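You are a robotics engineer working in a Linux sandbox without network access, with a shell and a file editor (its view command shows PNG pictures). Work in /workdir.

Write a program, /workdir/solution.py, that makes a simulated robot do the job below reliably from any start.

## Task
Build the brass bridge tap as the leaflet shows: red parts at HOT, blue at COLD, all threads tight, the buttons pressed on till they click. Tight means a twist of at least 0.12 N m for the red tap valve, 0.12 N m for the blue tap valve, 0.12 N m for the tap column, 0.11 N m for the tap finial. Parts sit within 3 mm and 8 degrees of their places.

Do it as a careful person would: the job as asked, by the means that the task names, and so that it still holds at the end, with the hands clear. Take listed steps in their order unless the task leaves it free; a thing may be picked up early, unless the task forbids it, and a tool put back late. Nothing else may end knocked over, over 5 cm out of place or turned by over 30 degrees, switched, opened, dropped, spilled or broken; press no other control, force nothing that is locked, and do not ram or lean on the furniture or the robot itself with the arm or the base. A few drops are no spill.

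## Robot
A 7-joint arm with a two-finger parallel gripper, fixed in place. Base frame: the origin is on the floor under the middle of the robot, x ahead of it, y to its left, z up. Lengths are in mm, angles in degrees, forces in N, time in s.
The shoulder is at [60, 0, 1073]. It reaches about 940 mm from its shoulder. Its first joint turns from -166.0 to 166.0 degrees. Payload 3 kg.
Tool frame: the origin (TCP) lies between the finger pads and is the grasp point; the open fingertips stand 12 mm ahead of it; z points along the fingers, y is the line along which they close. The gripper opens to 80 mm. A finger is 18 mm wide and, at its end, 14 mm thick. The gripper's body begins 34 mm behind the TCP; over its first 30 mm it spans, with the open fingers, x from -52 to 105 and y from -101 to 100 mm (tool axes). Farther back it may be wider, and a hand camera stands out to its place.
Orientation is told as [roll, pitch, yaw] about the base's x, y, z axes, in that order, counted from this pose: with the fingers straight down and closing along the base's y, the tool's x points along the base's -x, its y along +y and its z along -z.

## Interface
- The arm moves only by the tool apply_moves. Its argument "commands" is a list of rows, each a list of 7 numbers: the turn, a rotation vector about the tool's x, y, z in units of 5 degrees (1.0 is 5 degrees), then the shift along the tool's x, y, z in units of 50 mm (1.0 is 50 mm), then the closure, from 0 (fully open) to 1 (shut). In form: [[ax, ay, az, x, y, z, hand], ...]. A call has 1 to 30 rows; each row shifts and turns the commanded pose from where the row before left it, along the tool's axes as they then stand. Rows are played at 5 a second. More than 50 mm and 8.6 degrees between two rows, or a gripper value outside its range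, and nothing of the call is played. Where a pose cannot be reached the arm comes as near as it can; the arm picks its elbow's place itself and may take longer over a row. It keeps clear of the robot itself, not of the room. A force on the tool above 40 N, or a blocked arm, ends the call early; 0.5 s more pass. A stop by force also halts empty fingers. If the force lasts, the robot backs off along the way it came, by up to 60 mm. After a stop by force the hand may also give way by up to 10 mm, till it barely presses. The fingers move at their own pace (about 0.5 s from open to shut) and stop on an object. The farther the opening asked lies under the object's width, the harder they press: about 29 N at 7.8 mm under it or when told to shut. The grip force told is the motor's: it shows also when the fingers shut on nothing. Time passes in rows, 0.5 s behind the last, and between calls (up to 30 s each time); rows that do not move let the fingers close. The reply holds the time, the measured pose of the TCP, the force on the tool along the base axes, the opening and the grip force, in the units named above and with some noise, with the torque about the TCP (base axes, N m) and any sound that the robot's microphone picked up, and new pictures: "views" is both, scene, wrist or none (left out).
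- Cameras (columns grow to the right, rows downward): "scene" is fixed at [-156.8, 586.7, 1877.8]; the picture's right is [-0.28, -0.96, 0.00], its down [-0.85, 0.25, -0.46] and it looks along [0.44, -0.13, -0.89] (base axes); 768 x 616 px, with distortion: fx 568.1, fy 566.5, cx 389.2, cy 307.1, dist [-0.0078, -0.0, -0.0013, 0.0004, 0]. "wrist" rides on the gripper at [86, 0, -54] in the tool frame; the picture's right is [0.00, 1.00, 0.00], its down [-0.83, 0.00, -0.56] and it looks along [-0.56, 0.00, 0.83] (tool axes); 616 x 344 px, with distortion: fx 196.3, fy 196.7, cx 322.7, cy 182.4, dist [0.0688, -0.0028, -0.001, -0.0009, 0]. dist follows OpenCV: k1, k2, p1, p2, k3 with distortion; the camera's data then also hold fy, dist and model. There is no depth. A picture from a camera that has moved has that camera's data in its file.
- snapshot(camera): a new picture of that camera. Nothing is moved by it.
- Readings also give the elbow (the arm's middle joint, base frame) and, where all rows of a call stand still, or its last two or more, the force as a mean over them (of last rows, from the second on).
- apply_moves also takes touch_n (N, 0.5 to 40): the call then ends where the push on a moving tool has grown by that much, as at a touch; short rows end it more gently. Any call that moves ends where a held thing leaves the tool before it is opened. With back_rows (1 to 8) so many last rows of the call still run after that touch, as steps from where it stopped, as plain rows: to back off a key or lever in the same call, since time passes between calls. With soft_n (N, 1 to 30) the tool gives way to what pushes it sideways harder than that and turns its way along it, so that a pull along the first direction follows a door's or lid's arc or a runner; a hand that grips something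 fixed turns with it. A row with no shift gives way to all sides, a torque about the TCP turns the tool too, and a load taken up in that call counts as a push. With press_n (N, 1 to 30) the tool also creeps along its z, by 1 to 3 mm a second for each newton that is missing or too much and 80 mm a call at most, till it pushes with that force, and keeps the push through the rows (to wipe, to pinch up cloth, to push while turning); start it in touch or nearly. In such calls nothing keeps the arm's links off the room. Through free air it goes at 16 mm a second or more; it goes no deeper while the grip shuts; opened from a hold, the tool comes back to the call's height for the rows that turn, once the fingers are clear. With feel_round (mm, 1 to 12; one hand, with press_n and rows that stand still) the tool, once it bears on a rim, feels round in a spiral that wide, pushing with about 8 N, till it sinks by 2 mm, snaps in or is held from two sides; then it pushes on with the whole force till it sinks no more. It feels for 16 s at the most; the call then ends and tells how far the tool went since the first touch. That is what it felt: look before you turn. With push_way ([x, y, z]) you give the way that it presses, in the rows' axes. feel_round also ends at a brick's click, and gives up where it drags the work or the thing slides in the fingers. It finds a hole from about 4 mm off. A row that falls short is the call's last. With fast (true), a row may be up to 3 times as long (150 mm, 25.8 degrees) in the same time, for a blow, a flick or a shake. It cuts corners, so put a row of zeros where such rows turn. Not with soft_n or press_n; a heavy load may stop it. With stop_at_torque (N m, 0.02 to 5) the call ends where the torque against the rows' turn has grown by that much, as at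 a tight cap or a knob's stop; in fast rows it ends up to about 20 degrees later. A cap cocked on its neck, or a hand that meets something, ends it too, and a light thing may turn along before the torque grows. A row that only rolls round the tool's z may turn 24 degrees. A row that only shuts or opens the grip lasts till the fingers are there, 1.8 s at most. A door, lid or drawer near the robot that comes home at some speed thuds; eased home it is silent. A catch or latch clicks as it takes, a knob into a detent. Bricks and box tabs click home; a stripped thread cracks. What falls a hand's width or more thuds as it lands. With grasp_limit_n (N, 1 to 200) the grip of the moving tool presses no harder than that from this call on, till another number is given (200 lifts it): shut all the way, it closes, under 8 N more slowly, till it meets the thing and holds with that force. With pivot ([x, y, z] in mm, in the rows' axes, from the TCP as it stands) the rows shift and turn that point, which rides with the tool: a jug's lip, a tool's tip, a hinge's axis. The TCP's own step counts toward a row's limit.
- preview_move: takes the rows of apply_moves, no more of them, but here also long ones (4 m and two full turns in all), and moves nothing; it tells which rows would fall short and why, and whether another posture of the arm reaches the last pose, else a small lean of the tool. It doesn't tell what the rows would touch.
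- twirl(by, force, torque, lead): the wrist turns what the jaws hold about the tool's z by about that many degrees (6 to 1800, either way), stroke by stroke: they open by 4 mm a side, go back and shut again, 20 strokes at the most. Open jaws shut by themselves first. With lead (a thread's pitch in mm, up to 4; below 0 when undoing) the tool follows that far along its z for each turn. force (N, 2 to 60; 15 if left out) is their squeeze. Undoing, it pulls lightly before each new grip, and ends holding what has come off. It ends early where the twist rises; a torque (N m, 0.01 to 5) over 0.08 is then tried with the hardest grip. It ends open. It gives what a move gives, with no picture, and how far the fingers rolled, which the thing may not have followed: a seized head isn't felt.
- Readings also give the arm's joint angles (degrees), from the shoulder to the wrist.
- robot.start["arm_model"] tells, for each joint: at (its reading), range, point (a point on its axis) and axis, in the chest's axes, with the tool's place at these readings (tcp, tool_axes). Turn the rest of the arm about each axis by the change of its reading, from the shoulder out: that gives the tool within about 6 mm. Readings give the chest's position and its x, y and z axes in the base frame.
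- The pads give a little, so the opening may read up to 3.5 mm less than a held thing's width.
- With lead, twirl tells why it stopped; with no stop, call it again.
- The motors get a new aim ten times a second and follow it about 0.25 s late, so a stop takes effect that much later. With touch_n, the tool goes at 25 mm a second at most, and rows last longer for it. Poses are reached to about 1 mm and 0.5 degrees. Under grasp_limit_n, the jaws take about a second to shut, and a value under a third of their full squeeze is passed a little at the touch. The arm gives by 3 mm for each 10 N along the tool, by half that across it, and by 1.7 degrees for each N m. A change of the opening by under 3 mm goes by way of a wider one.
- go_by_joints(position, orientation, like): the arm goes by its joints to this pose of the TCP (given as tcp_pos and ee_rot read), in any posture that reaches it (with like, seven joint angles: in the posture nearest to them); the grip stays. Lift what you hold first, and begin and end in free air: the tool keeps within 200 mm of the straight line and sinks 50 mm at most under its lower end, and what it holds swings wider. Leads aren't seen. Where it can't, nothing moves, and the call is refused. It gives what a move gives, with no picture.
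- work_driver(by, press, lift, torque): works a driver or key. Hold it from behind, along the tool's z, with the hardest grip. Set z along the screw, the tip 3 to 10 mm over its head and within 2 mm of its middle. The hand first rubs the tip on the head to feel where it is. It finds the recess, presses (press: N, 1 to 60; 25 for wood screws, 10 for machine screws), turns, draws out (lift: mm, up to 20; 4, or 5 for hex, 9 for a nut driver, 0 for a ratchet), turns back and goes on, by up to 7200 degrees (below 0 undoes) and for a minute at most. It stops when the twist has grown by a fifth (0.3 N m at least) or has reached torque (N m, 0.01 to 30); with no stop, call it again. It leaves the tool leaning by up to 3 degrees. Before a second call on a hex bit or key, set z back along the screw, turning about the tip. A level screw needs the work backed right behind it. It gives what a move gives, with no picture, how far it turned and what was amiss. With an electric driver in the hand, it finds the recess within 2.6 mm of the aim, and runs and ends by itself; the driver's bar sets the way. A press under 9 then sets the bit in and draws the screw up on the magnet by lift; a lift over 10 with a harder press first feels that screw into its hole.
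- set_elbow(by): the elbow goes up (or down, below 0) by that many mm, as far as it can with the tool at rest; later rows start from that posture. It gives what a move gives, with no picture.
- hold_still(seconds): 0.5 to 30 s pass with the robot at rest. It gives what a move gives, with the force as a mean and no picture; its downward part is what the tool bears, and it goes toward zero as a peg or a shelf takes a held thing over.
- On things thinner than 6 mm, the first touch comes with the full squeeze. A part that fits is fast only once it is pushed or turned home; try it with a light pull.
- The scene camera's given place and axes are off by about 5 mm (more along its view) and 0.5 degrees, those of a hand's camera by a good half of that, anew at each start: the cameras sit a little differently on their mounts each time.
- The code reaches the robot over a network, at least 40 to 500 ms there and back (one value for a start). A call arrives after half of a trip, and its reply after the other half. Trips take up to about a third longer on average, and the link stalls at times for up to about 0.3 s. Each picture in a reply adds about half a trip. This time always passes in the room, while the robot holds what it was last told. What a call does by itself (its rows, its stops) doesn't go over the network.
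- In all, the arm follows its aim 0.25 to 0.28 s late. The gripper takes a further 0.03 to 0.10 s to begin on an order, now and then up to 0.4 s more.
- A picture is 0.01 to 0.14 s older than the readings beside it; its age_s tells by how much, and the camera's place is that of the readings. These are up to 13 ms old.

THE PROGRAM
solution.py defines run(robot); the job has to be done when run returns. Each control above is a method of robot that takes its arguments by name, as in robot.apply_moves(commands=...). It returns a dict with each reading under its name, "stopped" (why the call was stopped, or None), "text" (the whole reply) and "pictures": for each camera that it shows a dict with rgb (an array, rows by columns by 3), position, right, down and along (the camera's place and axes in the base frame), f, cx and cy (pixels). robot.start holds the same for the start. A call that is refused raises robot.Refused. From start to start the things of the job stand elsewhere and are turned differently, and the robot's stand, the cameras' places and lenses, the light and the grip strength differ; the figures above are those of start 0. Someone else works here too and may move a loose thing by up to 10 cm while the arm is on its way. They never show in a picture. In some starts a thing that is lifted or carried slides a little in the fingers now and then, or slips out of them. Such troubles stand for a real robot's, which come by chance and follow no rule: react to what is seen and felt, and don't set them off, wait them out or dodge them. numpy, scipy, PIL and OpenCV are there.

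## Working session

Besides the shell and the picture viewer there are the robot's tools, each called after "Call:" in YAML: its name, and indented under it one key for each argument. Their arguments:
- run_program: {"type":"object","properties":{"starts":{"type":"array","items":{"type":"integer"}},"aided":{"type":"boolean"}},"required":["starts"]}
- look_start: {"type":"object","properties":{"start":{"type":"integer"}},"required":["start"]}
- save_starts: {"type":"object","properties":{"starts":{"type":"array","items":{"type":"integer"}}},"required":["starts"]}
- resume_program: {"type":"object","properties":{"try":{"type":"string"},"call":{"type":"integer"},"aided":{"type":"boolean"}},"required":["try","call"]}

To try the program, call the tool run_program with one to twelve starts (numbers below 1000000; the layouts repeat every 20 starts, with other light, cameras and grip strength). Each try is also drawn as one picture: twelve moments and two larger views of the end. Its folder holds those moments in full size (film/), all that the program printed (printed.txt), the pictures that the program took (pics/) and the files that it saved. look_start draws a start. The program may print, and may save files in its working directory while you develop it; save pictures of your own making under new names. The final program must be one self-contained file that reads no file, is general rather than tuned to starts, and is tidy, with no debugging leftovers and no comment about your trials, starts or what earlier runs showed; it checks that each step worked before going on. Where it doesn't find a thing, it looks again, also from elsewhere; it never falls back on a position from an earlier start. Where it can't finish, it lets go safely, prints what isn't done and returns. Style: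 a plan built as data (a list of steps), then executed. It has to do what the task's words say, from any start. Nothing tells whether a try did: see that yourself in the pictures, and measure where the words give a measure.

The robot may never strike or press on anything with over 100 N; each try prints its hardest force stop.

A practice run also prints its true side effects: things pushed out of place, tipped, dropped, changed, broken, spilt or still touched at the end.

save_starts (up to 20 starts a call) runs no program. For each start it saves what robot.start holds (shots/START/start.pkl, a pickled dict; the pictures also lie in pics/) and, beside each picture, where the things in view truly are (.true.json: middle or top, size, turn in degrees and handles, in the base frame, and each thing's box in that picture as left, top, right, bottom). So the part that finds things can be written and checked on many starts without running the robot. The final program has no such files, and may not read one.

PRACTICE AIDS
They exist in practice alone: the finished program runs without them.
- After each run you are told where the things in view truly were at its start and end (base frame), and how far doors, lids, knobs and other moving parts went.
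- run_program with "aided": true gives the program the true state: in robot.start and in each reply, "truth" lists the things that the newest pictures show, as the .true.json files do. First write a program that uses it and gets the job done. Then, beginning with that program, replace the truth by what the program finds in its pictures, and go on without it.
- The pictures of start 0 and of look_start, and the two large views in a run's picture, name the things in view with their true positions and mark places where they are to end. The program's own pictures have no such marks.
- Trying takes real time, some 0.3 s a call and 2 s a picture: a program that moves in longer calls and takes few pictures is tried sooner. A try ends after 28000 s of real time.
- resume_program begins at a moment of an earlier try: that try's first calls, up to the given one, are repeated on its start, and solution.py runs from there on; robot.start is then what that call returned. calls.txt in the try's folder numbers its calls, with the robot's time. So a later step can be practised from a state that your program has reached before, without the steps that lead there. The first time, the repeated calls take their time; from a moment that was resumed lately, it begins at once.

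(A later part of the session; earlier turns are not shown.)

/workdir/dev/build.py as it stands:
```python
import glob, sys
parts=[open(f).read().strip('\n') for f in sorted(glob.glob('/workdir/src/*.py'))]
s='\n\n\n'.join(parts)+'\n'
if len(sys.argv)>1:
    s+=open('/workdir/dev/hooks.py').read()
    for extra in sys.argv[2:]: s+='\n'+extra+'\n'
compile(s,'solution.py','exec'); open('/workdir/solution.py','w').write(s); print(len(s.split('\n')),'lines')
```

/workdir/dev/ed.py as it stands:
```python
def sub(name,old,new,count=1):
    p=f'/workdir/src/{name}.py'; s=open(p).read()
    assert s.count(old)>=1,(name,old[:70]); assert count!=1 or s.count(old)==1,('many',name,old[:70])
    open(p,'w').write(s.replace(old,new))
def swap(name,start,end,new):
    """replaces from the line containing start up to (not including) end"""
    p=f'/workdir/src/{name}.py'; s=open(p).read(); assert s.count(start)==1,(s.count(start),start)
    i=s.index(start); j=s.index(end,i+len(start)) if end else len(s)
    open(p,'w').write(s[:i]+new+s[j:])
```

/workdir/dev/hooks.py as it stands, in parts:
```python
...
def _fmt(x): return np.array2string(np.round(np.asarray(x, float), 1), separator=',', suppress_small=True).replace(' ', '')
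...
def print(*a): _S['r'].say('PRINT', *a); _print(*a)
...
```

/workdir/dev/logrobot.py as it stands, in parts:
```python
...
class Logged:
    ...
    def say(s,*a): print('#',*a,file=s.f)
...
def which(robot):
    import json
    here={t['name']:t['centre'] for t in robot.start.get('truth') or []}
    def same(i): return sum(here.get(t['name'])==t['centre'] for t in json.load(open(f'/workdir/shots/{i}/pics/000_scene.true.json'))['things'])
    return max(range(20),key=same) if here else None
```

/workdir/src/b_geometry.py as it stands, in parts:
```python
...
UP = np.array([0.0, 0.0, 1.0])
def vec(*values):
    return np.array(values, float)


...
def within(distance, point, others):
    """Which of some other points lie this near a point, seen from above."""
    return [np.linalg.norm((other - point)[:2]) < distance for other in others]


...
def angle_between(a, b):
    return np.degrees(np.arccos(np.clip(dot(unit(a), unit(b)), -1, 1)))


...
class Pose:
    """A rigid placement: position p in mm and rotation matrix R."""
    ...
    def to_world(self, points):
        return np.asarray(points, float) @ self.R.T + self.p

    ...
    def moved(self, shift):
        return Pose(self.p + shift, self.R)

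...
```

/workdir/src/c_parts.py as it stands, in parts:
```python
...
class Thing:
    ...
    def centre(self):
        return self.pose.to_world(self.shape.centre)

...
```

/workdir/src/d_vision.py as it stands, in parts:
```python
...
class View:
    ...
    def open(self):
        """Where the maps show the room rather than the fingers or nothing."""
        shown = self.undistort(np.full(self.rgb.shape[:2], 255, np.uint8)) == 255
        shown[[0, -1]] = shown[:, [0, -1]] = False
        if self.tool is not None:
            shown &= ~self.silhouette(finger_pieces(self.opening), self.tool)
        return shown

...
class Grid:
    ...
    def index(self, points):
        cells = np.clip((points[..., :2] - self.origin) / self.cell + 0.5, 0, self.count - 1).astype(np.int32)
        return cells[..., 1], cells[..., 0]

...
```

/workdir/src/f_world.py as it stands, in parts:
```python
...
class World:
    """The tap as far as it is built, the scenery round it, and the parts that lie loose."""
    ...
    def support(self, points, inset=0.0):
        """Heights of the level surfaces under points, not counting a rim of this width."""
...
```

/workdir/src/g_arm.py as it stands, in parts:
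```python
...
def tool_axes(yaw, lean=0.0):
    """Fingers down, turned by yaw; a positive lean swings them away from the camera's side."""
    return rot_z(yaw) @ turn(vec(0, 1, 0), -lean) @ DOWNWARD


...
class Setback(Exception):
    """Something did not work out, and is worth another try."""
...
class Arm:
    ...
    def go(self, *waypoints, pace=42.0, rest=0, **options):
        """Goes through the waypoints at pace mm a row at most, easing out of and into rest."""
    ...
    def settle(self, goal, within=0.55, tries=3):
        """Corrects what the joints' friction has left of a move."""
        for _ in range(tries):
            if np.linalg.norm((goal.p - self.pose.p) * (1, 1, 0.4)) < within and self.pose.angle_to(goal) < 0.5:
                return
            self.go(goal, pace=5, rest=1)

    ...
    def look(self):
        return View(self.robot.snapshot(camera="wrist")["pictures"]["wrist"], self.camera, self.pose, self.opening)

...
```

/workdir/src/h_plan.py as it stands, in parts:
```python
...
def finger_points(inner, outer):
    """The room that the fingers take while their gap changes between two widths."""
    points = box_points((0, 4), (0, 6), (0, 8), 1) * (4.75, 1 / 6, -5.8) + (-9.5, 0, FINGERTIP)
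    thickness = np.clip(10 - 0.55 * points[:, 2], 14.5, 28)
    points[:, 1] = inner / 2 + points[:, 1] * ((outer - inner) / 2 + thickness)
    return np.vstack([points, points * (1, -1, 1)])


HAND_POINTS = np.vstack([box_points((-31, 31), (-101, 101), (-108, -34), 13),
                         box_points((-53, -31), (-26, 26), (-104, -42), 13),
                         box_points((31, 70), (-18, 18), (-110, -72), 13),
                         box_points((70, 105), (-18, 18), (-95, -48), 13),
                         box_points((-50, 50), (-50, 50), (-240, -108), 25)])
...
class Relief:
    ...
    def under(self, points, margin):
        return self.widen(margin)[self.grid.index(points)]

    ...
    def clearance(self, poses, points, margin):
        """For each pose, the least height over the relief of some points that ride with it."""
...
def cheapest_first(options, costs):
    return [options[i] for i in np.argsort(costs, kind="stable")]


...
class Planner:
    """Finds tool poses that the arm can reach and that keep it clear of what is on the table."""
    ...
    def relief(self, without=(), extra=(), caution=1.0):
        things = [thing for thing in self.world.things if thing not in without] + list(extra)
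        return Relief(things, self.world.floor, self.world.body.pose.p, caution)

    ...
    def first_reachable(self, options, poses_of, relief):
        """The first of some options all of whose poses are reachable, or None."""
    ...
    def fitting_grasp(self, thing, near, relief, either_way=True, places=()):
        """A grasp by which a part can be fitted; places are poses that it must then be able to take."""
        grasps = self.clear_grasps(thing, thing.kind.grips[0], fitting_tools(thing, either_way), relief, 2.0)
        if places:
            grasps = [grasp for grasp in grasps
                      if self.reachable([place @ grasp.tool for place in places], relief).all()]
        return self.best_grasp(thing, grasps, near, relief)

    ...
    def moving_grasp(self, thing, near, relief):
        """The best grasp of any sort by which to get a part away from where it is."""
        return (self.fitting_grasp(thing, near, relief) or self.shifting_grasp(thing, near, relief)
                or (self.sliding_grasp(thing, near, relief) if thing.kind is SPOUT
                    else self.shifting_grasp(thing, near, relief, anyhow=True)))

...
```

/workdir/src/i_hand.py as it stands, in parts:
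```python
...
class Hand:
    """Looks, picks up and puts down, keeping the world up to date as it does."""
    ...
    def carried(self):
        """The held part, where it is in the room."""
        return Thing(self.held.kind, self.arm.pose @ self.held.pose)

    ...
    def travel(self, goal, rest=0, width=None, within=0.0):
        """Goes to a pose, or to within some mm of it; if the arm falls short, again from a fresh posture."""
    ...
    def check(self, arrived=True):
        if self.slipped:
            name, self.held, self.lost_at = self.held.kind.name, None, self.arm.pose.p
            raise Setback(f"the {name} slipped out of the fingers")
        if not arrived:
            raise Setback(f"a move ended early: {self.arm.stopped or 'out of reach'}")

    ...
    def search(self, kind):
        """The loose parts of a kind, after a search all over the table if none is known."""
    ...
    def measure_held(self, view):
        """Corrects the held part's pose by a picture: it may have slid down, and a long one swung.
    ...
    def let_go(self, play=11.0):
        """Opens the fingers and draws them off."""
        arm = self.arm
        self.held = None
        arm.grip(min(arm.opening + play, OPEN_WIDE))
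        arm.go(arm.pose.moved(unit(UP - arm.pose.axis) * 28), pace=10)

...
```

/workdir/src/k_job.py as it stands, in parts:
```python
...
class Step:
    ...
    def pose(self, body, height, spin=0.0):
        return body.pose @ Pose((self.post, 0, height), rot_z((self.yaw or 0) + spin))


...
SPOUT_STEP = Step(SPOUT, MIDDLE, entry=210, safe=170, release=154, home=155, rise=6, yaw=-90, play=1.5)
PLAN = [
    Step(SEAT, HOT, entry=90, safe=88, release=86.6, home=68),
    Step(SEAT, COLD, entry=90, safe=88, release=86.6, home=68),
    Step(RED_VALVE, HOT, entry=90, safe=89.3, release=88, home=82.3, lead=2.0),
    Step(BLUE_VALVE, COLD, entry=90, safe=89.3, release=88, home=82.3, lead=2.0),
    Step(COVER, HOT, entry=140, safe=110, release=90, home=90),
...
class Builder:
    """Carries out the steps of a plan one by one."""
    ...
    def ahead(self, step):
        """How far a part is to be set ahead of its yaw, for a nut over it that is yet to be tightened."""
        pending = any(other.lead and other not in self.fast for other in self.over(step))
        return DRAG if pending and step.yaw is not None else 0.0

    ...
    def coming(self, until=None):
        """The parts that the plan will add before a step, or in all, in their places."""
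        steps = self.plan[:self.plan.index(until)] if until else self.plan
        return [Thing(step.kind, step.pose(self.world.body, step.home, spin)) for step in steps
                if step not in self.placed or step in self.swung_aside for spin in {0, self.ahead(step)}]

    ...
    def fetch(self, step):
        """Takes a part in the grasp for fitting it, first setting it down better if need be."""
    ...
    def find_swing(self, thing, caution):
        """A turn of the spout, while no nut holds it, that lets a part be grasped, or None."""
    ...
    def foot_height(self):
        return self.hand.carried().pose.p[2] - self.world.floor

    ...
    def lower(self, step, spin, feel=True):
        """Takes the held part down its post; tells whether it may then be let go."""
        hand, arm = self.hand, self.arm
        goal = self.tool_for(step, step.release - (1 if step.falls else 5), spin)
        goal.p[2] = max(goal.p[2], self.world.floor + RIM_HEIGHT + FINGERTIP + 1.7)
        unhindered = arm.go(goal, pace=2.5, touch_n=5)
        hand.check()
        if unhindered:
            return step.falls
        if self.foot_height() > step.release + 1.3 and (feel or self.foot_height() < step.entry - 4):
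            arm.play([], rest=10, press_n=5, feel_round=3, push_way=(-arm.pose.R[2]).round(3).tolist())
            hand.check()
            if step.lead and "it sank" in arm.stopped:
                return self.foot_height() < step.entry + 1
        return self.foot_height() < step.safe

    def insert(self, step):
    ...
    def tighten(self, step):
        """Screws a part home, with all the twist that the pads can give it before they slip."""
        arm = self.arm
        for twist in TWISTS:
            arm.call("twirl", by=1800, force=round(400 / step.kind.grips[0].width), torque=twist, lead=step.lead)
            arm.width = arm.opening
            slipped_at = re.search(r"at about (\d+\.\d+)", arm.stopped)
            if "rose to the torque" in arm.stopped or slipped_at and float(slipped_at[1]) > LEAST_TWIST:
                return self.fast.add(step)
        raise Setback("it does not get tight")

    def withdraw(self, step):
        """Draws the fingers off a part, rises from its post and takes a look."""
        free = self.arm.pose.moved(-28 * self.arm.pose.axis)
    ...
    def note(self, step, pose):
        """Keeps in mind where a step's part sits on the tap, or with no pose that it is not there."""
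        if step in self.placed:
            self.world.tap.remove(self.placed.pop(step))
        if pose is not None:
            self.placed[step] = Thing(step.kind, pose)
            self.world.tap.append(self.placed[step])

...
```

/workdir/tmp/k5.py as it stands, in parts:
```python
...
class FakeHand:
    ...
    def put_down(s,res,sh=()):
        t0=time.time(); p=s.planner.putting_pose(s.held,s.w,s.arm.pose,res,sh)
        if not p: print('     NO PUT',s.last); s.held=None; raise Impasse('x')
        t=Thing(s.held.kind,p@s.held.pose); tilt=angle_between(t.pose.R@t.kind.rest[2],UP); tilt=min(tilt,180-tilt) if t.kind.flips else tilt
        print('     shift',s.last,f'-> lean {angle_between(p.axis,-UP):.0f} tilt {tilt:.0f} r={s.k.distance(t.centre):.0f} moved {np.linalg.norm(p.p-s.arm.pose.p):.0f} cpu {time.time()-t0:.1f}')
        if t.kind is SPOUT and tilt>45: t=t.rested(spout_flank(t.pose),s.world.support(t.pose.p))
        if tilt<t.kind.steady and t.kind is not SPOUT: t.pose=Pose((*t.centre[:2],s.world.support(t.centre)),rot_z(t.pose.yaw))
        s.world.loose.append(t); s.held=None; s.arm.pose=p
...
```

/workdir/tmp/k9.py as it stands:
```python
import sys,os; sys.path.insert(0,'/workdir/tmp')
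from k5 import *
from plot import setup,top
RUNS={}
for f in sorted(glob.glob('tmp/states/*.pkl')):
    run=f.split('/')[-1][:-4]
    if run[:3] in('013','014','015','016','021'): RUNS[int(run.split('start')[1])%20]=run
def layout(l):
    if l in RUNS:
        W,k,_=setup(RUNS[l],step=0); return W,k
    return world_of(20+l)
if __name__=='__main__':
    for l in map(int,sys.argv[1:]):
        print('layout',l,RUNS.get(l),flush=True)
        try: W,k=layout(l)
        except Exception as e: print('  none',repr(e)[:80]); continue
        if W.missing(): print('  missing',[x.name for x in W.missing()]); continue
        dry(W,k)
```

```bash
cd /workdir; cat > solution.py <<'E'
def run(robot):
    def show(tag, r):
        print(tag, r['tcp_pos'], r['ee_rot'], r['force'], r['gripper_width'], r['stopped'])
        s = robot.snapshot(camera='wrist')
        for t in s.get('truth') or []:
            if t['name'] in ('red tap valve', 'bridge tap body'):
                print('   ', {k: v for k, v in t.items() if k not in ('box', 'size')})
    show('start', robot.start)
    r = robot.apply_moves(commands=[[0, 0, 0, 0, 0, 0, 1]] * 10, press_n=5, feel_round=3)
    print([l for l in r['text'].split('\n') if 'went' in l])
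    show('felt', r)
    r = robot.twirl(by=1800, force=18, torque=0.2, lead=2.0)
    show('twirled', r)
E
```

```text
(no output)
```

Call:
resume_program:
  try: "028_start125"
  call: 182
  aided: true

```text
start 125: the program ran to its end; ended at 381 s after 5 calls; force stops 0; side effects: none; picture: runs/029_start125/film.png
truly, at the start (base frame, mm): bridge tap body middle [584.0, 184.0, 949.0], turned -39.0 degrees; valve seat middle [239.0, 322.0, 910.0], turned -53.0 degrees; valve cover middle [511.0, -33.0, 917.0], turned -134.0 degrees; cross handle middle [708.0, -18.0, 924.0], turned -126.0 degrees; valve seat middle [412.0, 346.0, 928.0], turned 70.0 degrees; valve cover middle [793.0, -263.0, 917.0], turned 34.0 degrees; cross handle middle [705.0, -228.0, 916.0], turned 56.0 degrees; spout seal middle [392.0, 82.0, 908.0], turned 156.0 degrees; swan spout middle [823.0, 34.0, 929.0], turned 27.0 degrees; spout seal middle [786.0, -171.0, 920.0], turned -124.0 degrees; red tap valve middle [442.0, 121.0, 933.0], turned 125.0 degrees; red tap button middle [450.0, 289.0, 914.0], turned -134.0 degrees; blue tap valve middle [395.0, 496.0, 933.0], turned -169.0 degrees; blue tap button middle [316.0, 298.0, 930.0], turned 78.0 degrees; tap column middle [354.0, 180.0, 968.0], turned -5.0 degrees; tap finial middle [200.0, 351.0, 921.0], turned -114.0 degrees
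truly, at the end (base frame, mm): bridge tap body middle [583.0, 185.0, 949.0], turned -39.0 degrees; valve seat middle [650.0, 131.0, 978.0], turned -47.0 degrees; valve cover middle [511.0, -33.0, 917.0], turned -134.0 degrees; cross handle middle [646.0, -70.0, 924.0], turned -126.0 degrees; valve cover middle [793.0, -263.0, 917.0], turned 34.0 degrees; cross handle middle [705.0, -228.0, 916.0], turned 56.0 degrees; spout seal middle [682.0, -105.0, 920.0], turned 75.0 degrees; swan spout middle [823.0, 34.0, 929.0], turned 27.0 degrees; spout seal middle [786.0, -171.0, 920.0], turned -124.0 degrees; red tap valve middle [517.0, 238.0, 1015.0], turned -44.0 degrees; red tap button middle [709.0, -155.0, 924.0], turned -10.0 degrees; blue tap button middle [316.0, 298.0, 930.0], turned 78.0 degrees; tap column middle [354.0, 180.0, 968.0], turned -5.0 degrees; tap finial middle [200.0, 351.0, 921.0], turned -114.0 degrees; leaflet middle [658.0, 382.0, 1037.0], turned -43.0 degrees; parts block middle [339.0, 297.0, 913.0], turned -45.0 degrees
start [517.8, 239.6, 1021.2] [-0.1, -4.5, 65.9] [0.9, 0.1, -4.5] 21.2 stopped in row 5: the force on the tool changed by as much as was asked; the commanded pose now lies on the row's line, as far along as the tool got
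    {'name': 'bridge tap body', 'centre': [584.0, 185.0, 949.0], 'yaw': -39.0, 'tilt': 0, 'foot_top_z': [904.0, 994.0]}
    {'name': 'red tap valve', 'centre': [517.0, 238.0, 1021.0], 'yaw': -84.0, 'tilt': 0, 'foot_top_z': [992.0, 1050.0]}
['the tool went since the first touch: [0.1, -0.9, 0.0]']
felt [517.8, 239.2, 1021.2] [-0.1, -4.6, 66.1] [0.0, 1.1, -0.1] 21.2 stopped in row 10: it sank and bears again, or is held from two sides; the commanded pose is now the measured one
    {'name': 'bridge tap body', 'centre': [584.0, 185.0, 949.0], 'yaw': -39.0, 'tilt': 0, 'foot_top_z': [904.0, 994.0]}
    {'name': 'red tap valve', 'centre': [517.0, 238.0, 1021.0], 'yaw': -84.0, 'tilt': 0, 'foot_top_z': [991.0, 1050.0]}
twirled [517.1, 237.2, 1016.3] [3.1, 3.6, -73.7] [0.2, 0.3, 0.3] 34.3 None
    {'name': 'bridge tap body', 'centre': [583.0, 185.0, 949.0], 'yaw': -39.0, 'tilt': 0, 'foot_top_z': [904.0, 994.0]}
    {'name': 'red tap valve', 'centre': [517.0, 238.0, 1015.0], 'yaw': -44.0, 'tilt': 0, 'foot_top_z': [986.0, 1044.0]}
```

```bash
cd /workdir; cp tmp/solution_028.py solution.py
```

```text
(no output)
```

```bash
cd /workdir; cat > tmp/n8.py <<'E'
import glob,re,collections,numpy as np
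rows=[]
for f in sorted(glob.glob('runs/02[0-7]*/trace.txt')+glob.glob('runs/01[3-6]*/trace.txt')):
    L=open(f).read().split('\n'); s=-1; last=None; first=True
    for i,l in enumerate(L):
        if '========' in l: s=int(l.split('========')[1].split()[0])
        if ' twirl ' in l and first and s in (2,3,10,14):
            r=eval(re.search(r' r=(\[[^]]*\])',last)[1]); tilt=np.hypot(r[0],r[1]); t0=float(re.search(r' t=([\d.]+)',last)[1])
            j=i
            while ' twirl ' in L[j]: j+=1
            t1=float(re.search(r' t=([\d.]+)',L[j-1])[1])
            rows.append((round(tilt,1),f[5:17],s,j-i,round(t1-t0),re.sub(r'.* g=[\d.]+','',L[j-1])[:110]))
        first=' twirl ' not in l
        if ' r=[' in l: last=l
print(len(rows), np.histogram([r[0] for r in rows],[0,0.5,1,1.5,2,3,4,6,20])[0])
for r in sorted(rows)[-25:]: print(*r)
print([r[:5] for r in rows if r[3]>1])
E
python tmp/n8.py; cat runs/029_start125/calls.txt | tail -6; grep -h truetilt runs/027*/trace.txt | sed 's/.*truetilt=//; s/ .*//' | sort -n | uniq -c | head -12 | tr '\n' ';'; grep -h " twirl " runs/027_start80/trace.txt | cut -c1-420
```

```text
229 [108  51  30   9   2  12  15   2]
3.3 016_start65/ 3 2 81  mean force: [-0.08, 0.25, -0.15] fingers rolled: 21.0 strokes: 2 stopped: the twist at the wrist rose to the 
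3.3 021_start39/ 3 1 68  mean force: [0.08, 0.03, -0.18] fingers rolled: 1038.0 strokes: 8 stopped: the twist at the wrist rose to the
3.3 021_start43/ 3 2 87  mean force: [-0.28, -0.01, -0.21] fingers rolled: 11.0 strokes: 2 stopped: the twist at the wrist rose to the
3.3 022_start60/ 2 1 66  mean force: [-0.01, -0.1, 0.01] fingers rolled: 1074.0 strokes: 8 stopped: the twist at the wrist rose to the
3.3 022_start73/ 3 1 69  mean force: [-0.12, -0.04, -0.04] fingers rolled: 1041.0 strokes: 8 stopped: the twist at the wrist rose to t
3.6 022_start68/ 3 2 84  mean force: [0.12, -0.03, -0.16] fingers rolled: 11.0 strokes: 2 stopped: the twist at the wrist rose to the 
3.8 022_start77/ 3 2 80  mean force: [0.02, -0.32, -0.02] fingers rolled: 11.0 strokes: 2 stopped: the twist at the wrist rose to the 
3.9 015_start69/ 2 1 72  mean force: [0.07, 0.0, 0.2] fingers rolled: 1011.0 strokes: 8 stopped: the twist at the wrist rose to the to
4.0 016_start44/ 2 1 69  mean force: [-0.02, -0.11, 0.17] fingers rolled: 1030.0 strokes: 8 stopped: the twist at the wrist rose to th
4.0 025_start32/ 3 1 68  mean force: [-0.13, -0.21, -0.15] fingers rolled: 1100.0 strokes: 8 stopped: the twist at the wrist rose to t
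4.2 025_start30/ 3 1 68  mean force: [-0.04, -0.02, 0.16] fingers rolled: 1060.0 strokes: 8 stopped: the twist at the wrist rose to th
4.5 027_start81/ 3 1 69  mean force: [0.02, 0.25, 0.04] fingers rolled: 1052.0 strokes: 8 stopped: the twist at the wrist rose to the 
4.7 021_start61/ 2 2 80  mean force: [0.18, 0.06, 0.06] fingers rolled: 1.0 strokes: 2 stopped: the twist at the wrist rose to the tor
4.7 021_start90/ 3 1 66  mean force: [-0.27, 0.12, -0.02] fingers rolled: 1064.0 strokes: 8 stopped: the twist at the wrist rose to th
4.7 025_start36/ 3 2 81  mean force: [0.05, 0.02, 0.01] fingers rolled: 21.0 strokes: 2 stopped: the twist at the wrist rose to the to
4.8 027_start83/ 2 2 81  mean force: [-0.11, 0.06, -0.13] fingers rolled: 31.0 strokes: 2 stopped: the twist at the wrist rose to the 
4.9 027_start98/ 3 2 81  mean force: [-0.09, 0.18, 0.2] fingers rolled: 32.0 strokes: 2 stopped: the twist at the wrist rose to the to
5.0 016_start55/ 3 2 80  mean force: [0.0, 0.1, 0.06] fingers rolled: 42.0 strokes: 2 stopped: the twist at the wrist rose to the torq
5.0 027_start95/ 2 2 81  mean force: [-0.06, 0.21, -0.04] fingers rolled: 21.0 strokes: 2 stopped: the twist at the wrist rose to the 
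5.1 027_start82/ 3 1 74  mean force: [0.28, -0.09, -0.11] fingers rolled: 1059.0 strokes: 9 stopped: the twist at the wrist rose to th
5.6 016_start44/ 3 2 81  mean force: [0.07, 0.12, -0.31] fingers rolled: 31.0 strokes: 2 stopped: the twist at the wrist rose to the t
5.6 022_start50/ 3 2 93  mean force: [0.02, 0.04, -0.16] fingers rolled: 173.0 strokes: 4 stopped: the twist at the wrist rose to the 
5.7 022_start66/ 2 1 68  mean force: [-0.31, 0.1, 0.13] fingers rolled: 1053.0 strokes: 8 stopped: the twist at the wrist rose to the 
7.3 014_start38/ 3 2 78  mean force: [-0.12, 0.21, -0.22] fingers rolled: 21.0 strokes: 2 stopped: the twist at the wrist rose to the 
7.8 025_start31/ 3 2 111  mean force: [-0.15, -0.06, 0.02] fingers rolled: 209.0 strokes: 4 stopped: it turns too hard, or the strokes 
[(np.float64(0.1), '013_start40/', 10, 6, 349), (np.float64(0.2), '013_start40/', 10, 3, 161), (np.float64(0.1), '013_start42/', 2, 2, 84), (np.float64(0.6), '013_start42/', 10, 2, 104), (np.float64(3.2), '013_start49/', 2, 2, 85), (np.float64(0.1), '013_start49/', 3, 2, 113), (np.float64(0.6), '013_start49/', 10, 3, 153), (np.float64(0.0), '013_start54/', 2, 2, 84), (np.float64(0.4), '013_start54/', 3, 2, 85), (np.float64(0.3), '013_start54/', 10, 6, 391), (np.float64(0.2), '013_start54/', 10, 5, 304), (np.float64(0.2), '014_start38/', 2, 2, 79), (np.float64(7.3), '014_start38/', 3, 2, 78), (np.float64(0.2), '014_start38/', 10, 2, 107), (np.float64(1.1), '014_start42/', 2, 2, 81), (np.float64(2.5), '014_start42/', 3, 2, 81), (np.float64(0.4), '014_start42/', 10, 2, 86), (np.float64(0.3), '014_start42/', 14, 4, 265), (np.float64(0.1), '014_start54/', 2, 2, 81), (np.float64(0.4), '014_start54/', 3, 2, 80), (np.float64(0.6), '014_start54/', 10, 2, 96), (np.float64(0.4), '015_start33/',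 2, 2, 80), (np.float64(0.3), '015_start33/', 14, 3, 165), (np.float64(1.5), '015_start45/', 3, 2, 80), (np.float64(0.8), '015_start47/', 2, 2, 82), (np.float64(0.4), '015_start47/', 3, 2, 82), (np.float64(0.3), '015_start47/', 10, 2, 81), (np.float64(0.1), '015_start47/', 14, 3, 169), (np.float64(0.1), '015_start48/', 10, 2, 83), (np.float64(0.3), '015_start48/', 14, 3, 146), (np.float64(0.9), '015_start69/', 3, 2, 84), (np.float64(1.5), '016_start41/', 2, 2, 80), (np.float64(5.6), '016_start44/', 3, 2, 81), (np.float64(1.0), '016_start44/', 10, 2, 100), (np.float64(0.1), '016_start44/', 14, 5, 306), (np.float64(3.3), '016_start46/', 2, 2, 80), (np.float64(0.3), '016_start46/', 10, 2, 84), (np.float64(0.6), '016_start46/', 14, 3, 176), (np.float64(0.6), '016_start51/', 2, 2, 81), (np.float64(1.0), '016_start51/', 10, 2, 82), (np.float64(0.4), '016_start51/', 14, 3, 160), (np.float64(1.1), '016_start52/', 2, 2, 81), (np.float64(1.1), '016_start52/', 3, 2, 80), (np.float64(0.3), '016_start52/', 10, 2, 118), (np.float64(0.3), '016_start52/', 14, 4, 237), (np.float64(0.8), '016_start55/', 2, 2, 79), (np.float64(5.0), '016_start55/', 3, 2, 80), (np.float64(0.9), '016_start55/', 10, 2, 96), (np.float64(0.1), '016_start55/', 14, 6, 398), (np.float64(0.1), '016_start55/', 14, 6, 406), (np.float64(0.3), '016_start55/', 14, 5, 326), (np.float64(3.3), '016_start65/', 3, 2, 81), (np.float64(1.1), '016_start65/', 10, 2, 87), (np.float64(0.1), '016_start65/', 14, 3, 182), (np.float64(1.4), '021_start32/', 3, 2, 81), (np.float64(0.1), '021_start32/', 10, 2, 84), (np.float64(0.3), '021_start34/', 2, 2, 81), (np.float64(0.1), '021_start34/', 3, 2, 84), (np.float64(1.1), '021_start34/', 10, 2, 96), (np.float64(0.8), '021_start36/', 3, 2, 82), (np.float64(0.8), '021_start36/', 10, 2, 86),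 (np.float64(0.2), '021_start36/', 14, 3, 160), (np.float64(1.0), '021_start37/', 2, 2, 80), (np.float64(1.0), '021_start37/', 10, 3, 164), (np.float64(1.4), '021_start39/', 2, 2, 82), (np.float64(0.6), '021_start43/', 2, 2, 82), (np.float64(3.3), '021_start43/', 3, 2, 87), (np.float64(0.7), '021_start43/', 10, 2, 86), (np.float64(0.2), '021_start43/', 14, 3, 160), (np.float64(0.6), '021_start53/', 3, 2, 80), (np.float64(0.3), '021_start53/', 10, 2, 83), (np.float64(4.7), '021_start61/', 2, 2, 80), (np.float64(0.5), '021_start61/', 10, 2, 102), (np.float64(0.1), '021_start61/', 14, 3, 180), (np.float64(0.5), '021_start67/', 2, 2, 80), (np.float64(0.9), '021_start67/', 10, 2, 98), (np.float64(0.2), '021_start67/', 14, 5, 280), (np.float64(1.0), '021_start75/', 2, 2, 81), (np.float64(0.1), '021_start75/', 3, 2, 81), (np.float64(0.7), '021_start75/', 10, 2, 83), (np.float64(0.3), '021_start75/', 14, 3, 181), (np.float64(1.0), '021_start89/', 3, 2, 84), (np.float64(0.2), '021_start89/', 10, 2, 84), (np.float64(1.0), '021_start90/', 2, 2, 83), (np.float64(0.7), '021_start90/', 10, 2, 106), (np.float64(0.1), '022_start49/', 2, 2, 81), (np.float64(0.7), '022_start49/', 3, 2, 80), (np.float64(1.1), '022_start49/', 10, 2, 84), (np.float64(0.2), '022_start49/', 14, 3, 165), (np.float64(1.7), '022_start50/', 2, 2, 82), (np.float64(5.6), '022_start50/', 3, 2, 93), (np.float64(0.2), '022_start50/', 10, 2, 81), (np.float64(0.3), '022_start50/', 14, 3, 172), (np.float64(0.4), '022_start60/', 3, 2, 79), (np.float64(0.5), '022_start60/', 10, 6, 395), (np.float64(0.4), '022_start60/', 14, 6, 340), (np.float64(0.2), '022_start62/', 10, 2, 119), (np.float64(0.2), '022_start62/', 14, 3, 162), (np.float64(0.4), '022_start64/', 3, 2, 80), (np.float64(0.4), '022_start64/', 10, 2, 82), (np.float64(0.2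), '022_start64/', 14, 3, 154), (np.float64(1.4), '022_start66/', 3, 2, 81), (np.float64(0.2), '022_start66/', 14, 3, 152), (np.float64(0.4), '022_start68/', 2, 2, 80), (np.float64(3.6), '022_start68/', 3, 2, 84), (np.float64(0.0), '022_start68/', 14, 3, 160), (np.float64(0.5), '022_start72/', 2, 2, 85), (np.float64(0.9), '022_start72/', 3, 2, 82), (np.float64(0.0), '022_start72/', 14, 3, 151), (np.float64(0.1), '022_start73/', 2, 2, 81), (np.float64(0.1), '022_start73/', 10, 2, 85), (np.float64(0.1), '022_start74/', 2, 2, 81), (np.float64(1.6), '022_start74/', 3, 2, 83), (np.float64(0.5), '022_start74/', 10, 2, 82), (np.float64(0.1), '022_start74/', 14, 3, 169), (np.float64(3.8), '022_start77/', 3, 2, 80), (np.float64(1.2), '022_start77/', 10, 2, 80), (np.float64(0.2), '022_start77/', 14, 3, 177), (np.float64(0.2), '022_start79/', 2, 2, 80), (np.float64(0.2), '022_start79/', 10, 2, 96), (np.float64(0.3), '022_start79/', 14, 3, 152), (np.float64(1.5), '025_start28/', 3, 2, 85), (np.float64(0.7), '025_start28/', 10, 2, 81), (np.float64(1.3), '025_start29/', 2, 2, 83), (np.float64(1.0), '025_start29/', 3, 2, 84), (np.float64(0.4), '025_start30/', 10, 2, 88), (np.float64(0.0), '025_start30/', 14, 3, 179), (np.float64(7.8), '025_start31/', 3, 2, 111), (np.float64(0.6), '025_start31/', 10, 2, 119), (np.float64(0.4), '025_start31/', 14, 3, 157), (np.float64(0.4), '025_start32/', 10, 2, 83), (np.float64(0.9), '025_start33/', 2, 2, 88), (np.float64(0.4), '025_start33/', 3, 2, 81), (np.float64(0.5), '025_start33/', 10, 2, 84), (np.float64(0.2), '025_start34/', 2, 2, 84), (np.float64(1.0), '025_start34/', 3, 2, 81), (np.float64(0.4), '025_start34/', 10, 2, 83), (np.float64(0.4), '025_start34/', 14, 3, 170), (np.float64(0.4), '025_start36/', 2, 2, 82), (np.float64(4.7), '025_start36/',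 3, 2, 81), (np.float64(0.4), '027_start80/', 3, 2, 90), (np.float64(0.1), '027_start80/', 10, 2, 80), (np.float64(0.4), '027_start80/', 14, 3, 148), (np.float64(0.2), '027_start81/', 2, 2, 80), (np.float64(0.1), '027_start81/', 14, 3, 146), (np.float64(1.2), '027_start82/', 2, 2, 83), (np.float64(0.3), '027_start82/', 10, 2, 81), (np.float64(0.1), '027_start82/', 14, 2, 142), (np.float64(4.8), '027_start83/', 2, 2, 81), (np.float64(1.4), '027_start83/', 10, 2, 83), (np.float64(0.5), '027_start83/', 14, 3, 182), (np.float64(1.1), '027_start84/', 2, 2, 80), (np.float64(0.3), '027_start84/', 3, 2, 80), (np.float64(0.1), '027_start84/', 10, 2, 83), (np.float64(0.6), '027_start84/', 14, 3, 176), (np.float64(0.9), '027_start85/', 3, 2, 79), (np.float64(0.3), '027_start85/', 14, 3, 162), (np.float64(0.2), '027_start86/', 2, 2, 82), (np.float64(0.8), '027_start86/', 3, 2, 82), (np.float64(0.7), '027_start86/', 10, 2, 85), (np.float64(0.3), '027_start87/', 2, 2, 82), (np.float64(2.7), '027_start87/', 3, 2, 82), (np.float64(0.2), '027_start87/', 14, 4, 244), (np.float64(0.8), '027_start93/', 2, 2, 78), (np.float64(0.5), '027_start93/', 10, 2, 82), (np.float64(0.2), '027_start93/', 14, 3, 166), (np.float64(5.0), '027_start95/', 2, 2, 81), (np.float64(0.1), '027_start95/', 3, 2, 81), (np.float64(0.0), '027_start95/', 14, 3, 158), (np.float64(0.7), '027_start97/', 2, 2, 81), (np.float64(0.6), '027_start97/', 10, 2, 82), (np.float64(0.1), '027_start97/', 14, 3, 152), (np.float64(0.4), '027_start98/', 2, 2, 81), (np.float64(4.9), '027_start98/', 3, 2, 81), (np.float64(0.8), '027_start98/', 10, 2, 82), (np.float64(0.1), '027_start98/', 14, 3, 157)]
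182 317.3 s apply_moves
183 317.4 s snapshot
184 322.0 s apply_moves
185 322.1 s snapshot
186 381.1 s twirl
187 381.2 s snapshot
    319 0;      2 3;      5 4;     12 10;      1 14;      1 24;      1 27;      1 34;      1 36;      1 43;      1 48;      1 85;152 twirl by=1800 force=18 torqu=0.2 lead=2.0 t=344.6 p=[419.2,629.9,1013.4] r=[0.8,0.5,61.4] F=[0.4,-0.5,0.3] T=[0.01,0.03,-0.01] w=34.7 g=0.1 mean force: [0.05, 0.08, -0.19] fingers rolled: 1057.0 strokes: 8 stopped: the twist at the wrist rose to the torque asked for
172 twirl by=1800 force=18 torqu=0.2 lead=2.0 t=436.9 p=[569.1,550.3,1014.8] r=[-0.6,0.7,-53.8] F=[0.1,0.9,0.3] T=[-0.03,0.01,0.03] w=37.4 g=0.1 mean force: [0.07, 0.06, -0.1] fingers rolled: 1030.0 strokes: 7
173 twirl by=1800 force=18 torqu=0.2 lead=2.0 t=465.6 p=[569.4,549.9,1014.6] r=[0.4,0.0,55.1] F=[-0.7,0.8,-0.7] T=[0.01,0.01,-0.04] w=34.1 g=0.1 mean force: [0.2, -0.26, -0.08] fingers rolled: 64.0 strokes: 4 stopped: the twist at the wrist rose to the torque asked for
385 twirl by=1800 force=33 torqu=0.2 lead=2.0 t=879.8 p=[494.2,589.7,1086.0] r=[-0.1,0.7,-48.1] F=[1.1,0.0,0.3] T=[-0.03,0.05,0.01] w=21.8 g=0.0 mean force: [0.06, 0.02, 0.04] fingers rolled: 1040.0 strokes: 7
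386 twirl by=1800 force=33 torqu=0.2 lead=2.0 t=900.5 p=[494.3,589.6,1085.7] r=[0.0,-0.5,96.2] F=[-0.4,-0.3,0.0] T=[-0.01,0.01,-0.02] w=21.8 g=0.1 mean force: [0.08, 0.02, -0.05] fingers rolled: 22.0 strokes: 2 stopped: the twist at the wrist rose to the torque asked for
577 twirl by=1800 force=16 torqu=0.2 lead=1.25 t=1307.8 p=[494.1,589.6,1123.8] r=[0.4,-0.4,-52.8] F=[0.1,0.3,0.6] T=[-0.01,0.03,0.02] w=38.7 g=0.0 mean force: [0.05, 0.04, -0.13] fingers rolled: 1120.0 strokes: 7
578 twirl by=1800 force=16 torqu=0.2 lead=1.25 t=1367.4 p=[493.9,589.8,1121.0] r=[-0.3,-0.3,-43.1] F=[0.1,0.3,0.5] T=[0.0,0.02,0.02] w=38.7 g=0.1 mean force: [0.02, -0.13, 0.02] fingers rolled: 890.0 strokes: 6
579 twirl by=1800 force=16 torqu=0.2 lead=1.25 t=1393.2 p=[494.8,589.3,1121.0] r=[0.0,0.2,-2.4] F=[-0.2,-0.5,-0.1] T=[0.03,-0.03,-0.01] w=39.1 g=0.0 mean force: [-0.05, -0.14, 0.07] fingers rolled: 163.0 strokes: 3 stopped: the twist at the wrist rose to the torque asked for
```

```bash
cd /workdir; cat > solution.py <<'E'
def run(robot):
    def show(tag, r):
        print(tag, r['tcp_pos'], r['ee_rot'], r['force'], r['gripper_width'], r['stopped'])
        s = robot.snapshot(camera='wrist')
        for t in s.get('truth') or []:
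            if t['name'] in ('red tap valve',):
                print('   ', {k: v for k, v in t.items() if k not in ('box', 'size')})
    r = robot.twirl(by=1800, force=18, torque=0.2, lead=2.0)
    show('twirled', r)
E
```

```text
(no output)
```

Call:
resume_program:
  try: "028_start125"
  call: 182
  aided: true

```text
start 125: the program ran to its end; ended at 338 s after 2 calls; force stops 0; side effects: none; picture: runs/030_start125/film.png
truly, at the start (base frame, mm): bridge tap body middle [584.0, 184.0, 949.0], turned -39.0 degrees; valve seat middle [239.0, 322.0, 910.0], turned -53.0 degrees; valve cover middle [511.0, -33.0, 917.0], turned -134.0 degrees; cross handle middle [708.0, -18.0, 924.0], turned -126.0 degrees; valve seat middle [412.0, 346.0, 928.0], turned 70.0 degrees; valve cover middle [793.0, -263.0, 917.0], turned 34.0 degrees; cross handle middle [705.0, -228.0, 916.0], turned 56.0 degrees; spout seal middle [392.0, 82.0, 908.0], turned 156.0 degrees; swan spout middle [823.0, 34.0, 929.0], turned 27.0 degrees; spout seal middle [786.0, -171.0, 920.0], turned -124.0 degrees; red tap valve middle [442.0, 121.0, 933.0], turned 125.0 degrees; red tap button middle [450.0, 289.0, 914.0], turned -134.0 degrees; blue tap valve middle [395.0, 496.0, 933.0], turned -169.0 degrees; blue tap button middle [316.0, 298.0, 930.0], turned 78.0 degrees; tap column middle [354.0, 180.0, 968.0], turned -5.0 degrees; tap finial middle [200.0, 351.0, 921.0], turned -114.0 degrees
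truly, at the end (base frame, mm): bridge tap body middle [584.0, 185.0, 949.0], turned -39.0 degrees; valve seat middle [650.0, 131.0, 978.0], turned -47.0 degrees; valve cover middle [511.0, -33.0, 917.0], turned -134.0 degrees; cross handle middle [646.0, -70.0, 924.0], turned -126.0 degrees; valve seat middle [517.0, 239.0, 978.0], turned 51.0 degrees; valve cover middle [793.0, -263.0, 917.0], turned 34.0 degrees; cross handle middle [705.0, -228.0, 916.0], turned 56.0 degrees; spout seal middle [682.0, -105.0, 920.0], turned 75.0 degrees; swan spout middle [823.0, 34.0, 929.0], turned 27.0 degrees; spout seal middle [786.0, -171.0, 920.0], turned -124.0 degrees; red tap valve middle [508.0, 136.0, 915.0], turned -158.0 degrees; red tap button middle [709.0, -155.0, 924.0], turned -10.0 degrees; blue tap button middle [316.0, 298.0, 930.0], turned 78.0 degrees; tap column middle [354.0, 180.0, 968.0], turned -5.0 degrees; tap finial middle [200.0, 351.0, 921.0], turned -114.0 degrees; leaflet middle [658.0, 382.0, 1037.0], turned -43.0 degrees
twirled [518.7, 238.9, 1021.3] [-3.3, -3.5, 106.0] [-0.6, -0.1, 0.1] 0.0 the grip shut on nothing
    {'name': 'red tap valve', 'centre': [508.0, 136.0, 915.0], 'yaw': -158.0, 'tilt': 90, 'foot_top_z': [898.0, 931.0]}
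```

```bash
cd /workdir; cp tmp/solution_028.py solution.py
```

```text
(no output)
```

```bash
cd /workdir; cat > tmp/e10.py <<'E'
import sys; sys.path.insert(0,'/workdir/dev')
from ed import *
sub('k_job','''        """Takes the held part down its post; tells whether it may then be let go."""
''','''        """Takes the held part down its post; tells whether it may then be let go.

        A thread that is held aslant is felt well into its mouth, or the first turn could lever it out.
        """
''')
sub('k_job','''        if self.foot_height() > step.release + 1.3 and (feel or self.foot_height() < step.entry - 4):
''','''        foot = self.foot_height()
        stuck = foot > step.release + 1.3 and (feel or foot < step.entry - 4)
        aslant = step.lead and foot < step.safe and angle_between(arm.pose.axis, -UP) > 2
        if stuck or aslant:
''')
sub('k_job','''                return self.fast.add(step)
        raise Setback("it does not get tight")
''','''                return self.fast.add(step)
            if "shut on nothing" in arm.stopped:
                raise Setback("it came off its post")
        raise Setback("it does not get tight")
''')
E
python tmp/e10.py
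cat > dev/traps.py <<'E'
# practice: lay a seal and the finial where the built tap will shut them in; build one side and the middle
from logrobot import which
def _future(b,steps,upto):
    W=b.world; F=World(W.body); F.scenery=W.scenery; F.bare_spots=W.bare_spots; F.loose=[]; F.tap=[W.body]
    h=Hand.__new__(Hand); h.arm,h.world,h.planner=b.arm,F,Planner(b.arm.kinematics,F); f=Builder(h,PLAN)
    for i in steps[:steps.index(upto)]: f.note(PLAN[i],PLAN[i].pose(W.body,PLAN[i].home,f.ahead(PLAN[i])))
    return f
def _steps(side): return [0+side,2+side,4+side,6+side,10,11,12,13,14]
def _find_trap(b,i,want,rng,side=None,budget=45):
    W,pl,kind=b.world,b.planner,PLAN[i].kind; relief=pl.relief(); spare=None
    for _ in range(20000):
        if want=='t' and rng.random()<0.6: q=vec(rng.choice([-1,1])*rng.uniform(150,156),rng.uniform(-40,40),0)
        else: q=vec(rng.uniform(-150,150),rng.uniform(-110,-20) if want=='s' else rng.uniform(-100,150),0)
        c=W.body.pose.to_world(q); c[2]=W.support(c); t=Thing(kind,Pose(c)); s=int(q[0]>0) if side is None else side
        if any(within(110,c,_S['traps'])) or np.abs(relief.under(t.surface,1.5)-c[2]).max()>1.2: continue
        Ts=[Pose(c+kind.held_at,tool_axes(y)) for y in range(0,360,10)]; w=kind.grips[0].width
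        lift=np.maximum(1-relief.clearance(Ts,finger_points(w,w+11),1.5),3-relief.clearance(Ts,HAND_POINTS,3)).clip(0)
        Ts=cheapest_first([T.moved(l*UP) for T,l in zip(Ts,lift) if l<16],lift[lift<16])
        T=Ts and pl.first_reachable(Ts,with_lift,relief)
        if not T: continue
        f=_future(b,_steps(s),i); f.world.loose=[t]
        if f.fitting_grasp(t): continue
        budget-=1
        if not f.moving_grasp(t,1.0):
            got='s' if f.find_swing(t,1.0) else 't' if f.moving_grasp(t,0.4) else None
            if got==want: return T,s,got,q
            if got: spare=T,s,got,q
            budget-=2
        if budget<0: break
    return spare
_shut=Builder.gets_shut_in
Builder.gets_shut_in=lambda s,t: not any(within(30,t.centre,_S['traps'])) and t.kind in {p.kind for p in s.plan if p not in s.placed} and _shut(s,t)
_mg=Builder.moving_grasp
def _mg2(s,thing,caution,without=(),extra=()):
    g=_mg(s,thing,caution,without,extra)
    if s is _S.get('b') and g and not without and caution<1: print('TIGHT',thing.kind.name)
    return g
Builder.moving_grasp=_mg2
def _column(): return [(u['centre'],u['yaw']) for u in _S['r'].seen or [] if u['name'] in('tap column','swan spout')]
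_under=Builder.clear_under_spout
def _under2(s,thing,spin):
    print('SWING',thing.kind.name,spin); _S['r'].say('COLUMN',_column())
    try: _under(s,thing,spin)
    finally: _S['r'].say('COLUMN',_column())
Builder.clear_under_spout=_under2
_build=Builder.build
def _practise(b):
    lay=which(_S['r']); rng=np.random.default_rng(lay+SEED); hand,arm=b.hand,b.arm; _S['traps']=[]; _S['b']=b; side=None
    for i,want in ((13,'t'),(14,'s')) if lay%3 else ((14,'t'),(13,'s')):
        found=_find_trap(b,i,want,rng,side)
        if not found: print('no trap',i); continue
        T,side,got,q=found
        try:
            thing=min((t for t in hand.search(PLAN[i].kind)),key=lambda t:t.centre[2]); b.fetch(PLAN[i]); hand.measure_held(arm.look())
            T=T.moved(-(T.R@hand.held.centre)*(1,1,0))
            hand.travel(T.moved(60*UP)); arm.go(T.moved(26*UP),pace=6,touch_n=3); arm.settle(T.moved(26*UP)); arm.go(T.moved(-1*UP),pace=3,touch_n=2.5); hand.check()
            b.world.loose.append(hand.carried()); _S['traps'].append(hand.carried().centre); hand.let_go(9); print('trap',i,got,_fmt(q[:2].round()))
        except Setback as e:
            print('not laid',e)
            if hand.held: hand.put_down(b.coming())
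    b.plan=[PLAN[i] for i in _steps(side or 0)]+[SPOUT_STEP]
    _build(b)
Builder.build=_practise
E
cat > tmp/n9.py <<'E'
import sys,time; sys.path.insert(0,'/workdir/tmp'); sys.path.insert(0,'/workdir/dev')
from k9 import *
_S={}; SEED=1
exec(open('dev/traps.py').read())
for l in map(int,sys.argv[1:]):
    W,k=layout(l); H=FakeHand(W,k); H.arm.kinematics=k; b=Builder(H,PLAN); rng=np.random.default_rng(l+SEED); _S['traps']=[]; side=None
    for i,want in ((13,'t'),(14,'s')) if l%3 else ((14,'t'),(13,'s')):
        t0=time.time(); f=_find_trap(b,i,want,rng,side)
        if f: side=f[1]; _S['traps'].append(f[0].p)
        print(l,i,want,f and (f[1],f[2],f[3].round()),round(time.time()-t0),flush=True)
E
python dev/build.py; head -12 tmp/k5.py; (OMP_NUM_THREADS=1 timeout 200 python tmp/n9.py 4 6 > tmp/n9_0.txt 2>&1 &  OMP_NUM_THREADS=1 timeout 200 python tmp/n9.py 10 13 > tmp/n9_1.txt 2>&1; wait); tail -20 tmp/n9_0.txt tmp/n9_1.txt
```

```text
2728 lines
import sys; sys.path.insert(0,'/workdir/dev')
from data import *
cal=pickle.load(open('tmp/cal2.pkl','rb'))
def world_of(n):
    if n==49:
        p=[p for p in wrist_pics('013_start49') if p['tag']['step']==0][0]; W=world_at(p); W.bare_spots=pickle.load(open('runs/013_start49/bare.pkl','rb'))
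        return W,Kinematics(pickle.load(open('runs/013_start49/start.pkl','rb')))
    T=things_of(pickle.load(open(f'tmp/world{n}.pkl','rb')))
    W=World(T[0]); W.scenery=[t for t in T[1:] if t.kind not in PARTS]; W.loose=[t for t in T if t.kind in PARTS]
    s=pickle.load(open(f'runs/011_start{n}/start.pkl','rb')); k=Kinematics(s)
    cam=Camera(Pose(*cal[n]['mount'])); vs=survey_views(n,cam); cam.wood=wood_colour(vs)
    for t in W.loose:
tail: option used in invalid context -- 2
```

```bash
cd /workdir; cat tmp/n9_0.txt tmp/n9_1.txt; sed -n 12,60p tmp/k5.py
```

```text
4 13 t (0, 't', array([-153.,   37.,    0.])) 54
4 14 s (0, 's', array([-55., -74.,   0.])) 1
6 14 t (0, 't', array([-151.,  -33.,    0.])) 17
6 13 s (0, 's', array([ 36., -93.,   0.])) 2
10 13 t (1, 't', array([ 16., 140.,   0.])) 86
10 14 s (1, 's', array([ 40., -89.,   0.])) 2
13 13 t (0, 't', array([-154.,  -32.,    0.])) 21
13 14 s (0, 's', array([128., -77.,   0.])) 1
    for t in W.loose:
        if t.kind in(RED_BUTTON,BLUE_BUTTON,SEAL,SEAT) and 0<t.pose.tilt<43 and not(n in(27,28) and t.kind is SEAL): t.pose=Pose((*t.centre[:2],W.support(t.centre)))
    W.explain(vs,W.things); W.find_bare_spots(vs); return W,k
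class FakeArm:
    heard=set()
class FakeHand:
    def __init__(s,W,k): s.world=W; s.planner=Planner(k,W); s.arm=FakeArm(); s.arm.pose=Pose(W.body.pose.at(250),k.facing(W.body.pose.p,45)); s.held=None; s.k=k
    def inspect(s,t,near=None): return t
    def search(s,k): return [t for t in s.world.loose if t.kind is k]
    def pick(s,t,g):
        s.world.loose.remove(t); s.held=Thing(t.kind,g.tool.inverse()); s.w=g.grip.width; s.arm.pose=t.pose@g.tool; s.last=f'{t.kind.name} r={s.k.distance(t.centre):.0f} tilt {t.pose.tilt:.0f} cost {g.cost:.0f} lean {angle_between(s.arm.pose.axis,-UP):.0f} at {g.tool.p.round()}'
    def slide(s,t,g): print('     slide',t.kind.name,g.slide.round()); t.pose=t.pose.moved(g.slide)
    def put_down(s,res,sh=()):
        t0=time.time(); p=s.planner.putting_pose(s.held,s.w,s.arm.pose,res,sh)
        if not p: print('     NO PUT',s.last); s.held=None; raise Impasse('x')
        t=Thing(s.held.kind,p@s.held.pose); tilt=angle_between(t.pose.R@t.kind.rest[2],UP); tilt=min(tilt,180-tilt) if t.kind.flips else tilt
        print('     shift',s.last,f'-> lean {angle_between(p.axis,-UP):.0f} tilt {tilt:.0f} r={s.k.distance(t.centre):.0f} moved {np.linalg.norm(p.p-s.arm.pose.p):.0f} cpu {time.time()-t0:.1f}')
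        if t.kind is SPOUT and tilt>45: t=t.rested(spout_flank(t.pose),s.world.support(t.pose.p))
        if tilt<t.kind.steady and t.kind is not SPOUT: t.pose=Pose((*t.centre[:2],s.world.support(t.centre)),rot_z(t.pose.yaw))
        s.world.loose.append(t); s.held=None; s.arm.pose=p
def dry(W,k,steps=PLAN[:-1],before=None):
    H=FakeHand(W,k); B=Builder(H,PLAN)
    for s in PLAN[:PLAN.index(steps[0])]: B.placed[s]=None
    for step in steps:
        for a in range(3):
            try:
                t0=time.time(); B.make_room(step)
                if before and a==0: before(W,step)
                B.fetch(step); spin=B.choose_spin(step); H.held=None; B.note(step,step.pose(W.body,step.home,spin)); B.fast.add(step)
                off=B.spins(step,B.placed[step].pose)
                if time.time()-t0>12 or abs(off[0]-off[1])>1: print('   ',step,'spin',spin,'cpu',round(time.time()-t0))
                break
            except Setback as e: print('   ',step,'SETBACK',e)
            except Impasse as e: print('   ',step,'IMPASSE',e); break
        else: print('FAILED',step); return
    step=SPOUT_STEP; part=B.placed[step]; spin,right=B.spins(step,part.pose); relief = B.planner.relief([part, *map(B.placed.get, B.over(step))])
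    if not B.planner.fitting_grasp(part,H.arm.pose,relief,places=[step.pose(W.body,step.release,a) for a in (spin,right)]): print('FAILED swivel')
if __name__=='__main__':
  for n in map(int,sys.argv[1:]):
    print(n,flush=True); dry(*world_of(n))
```

```bash
cd /workdir; python dev/build.py dev "SEED=1" "$(cat dev/traps.py)"; python -c "import solution"
```

```text
2883 lines
```

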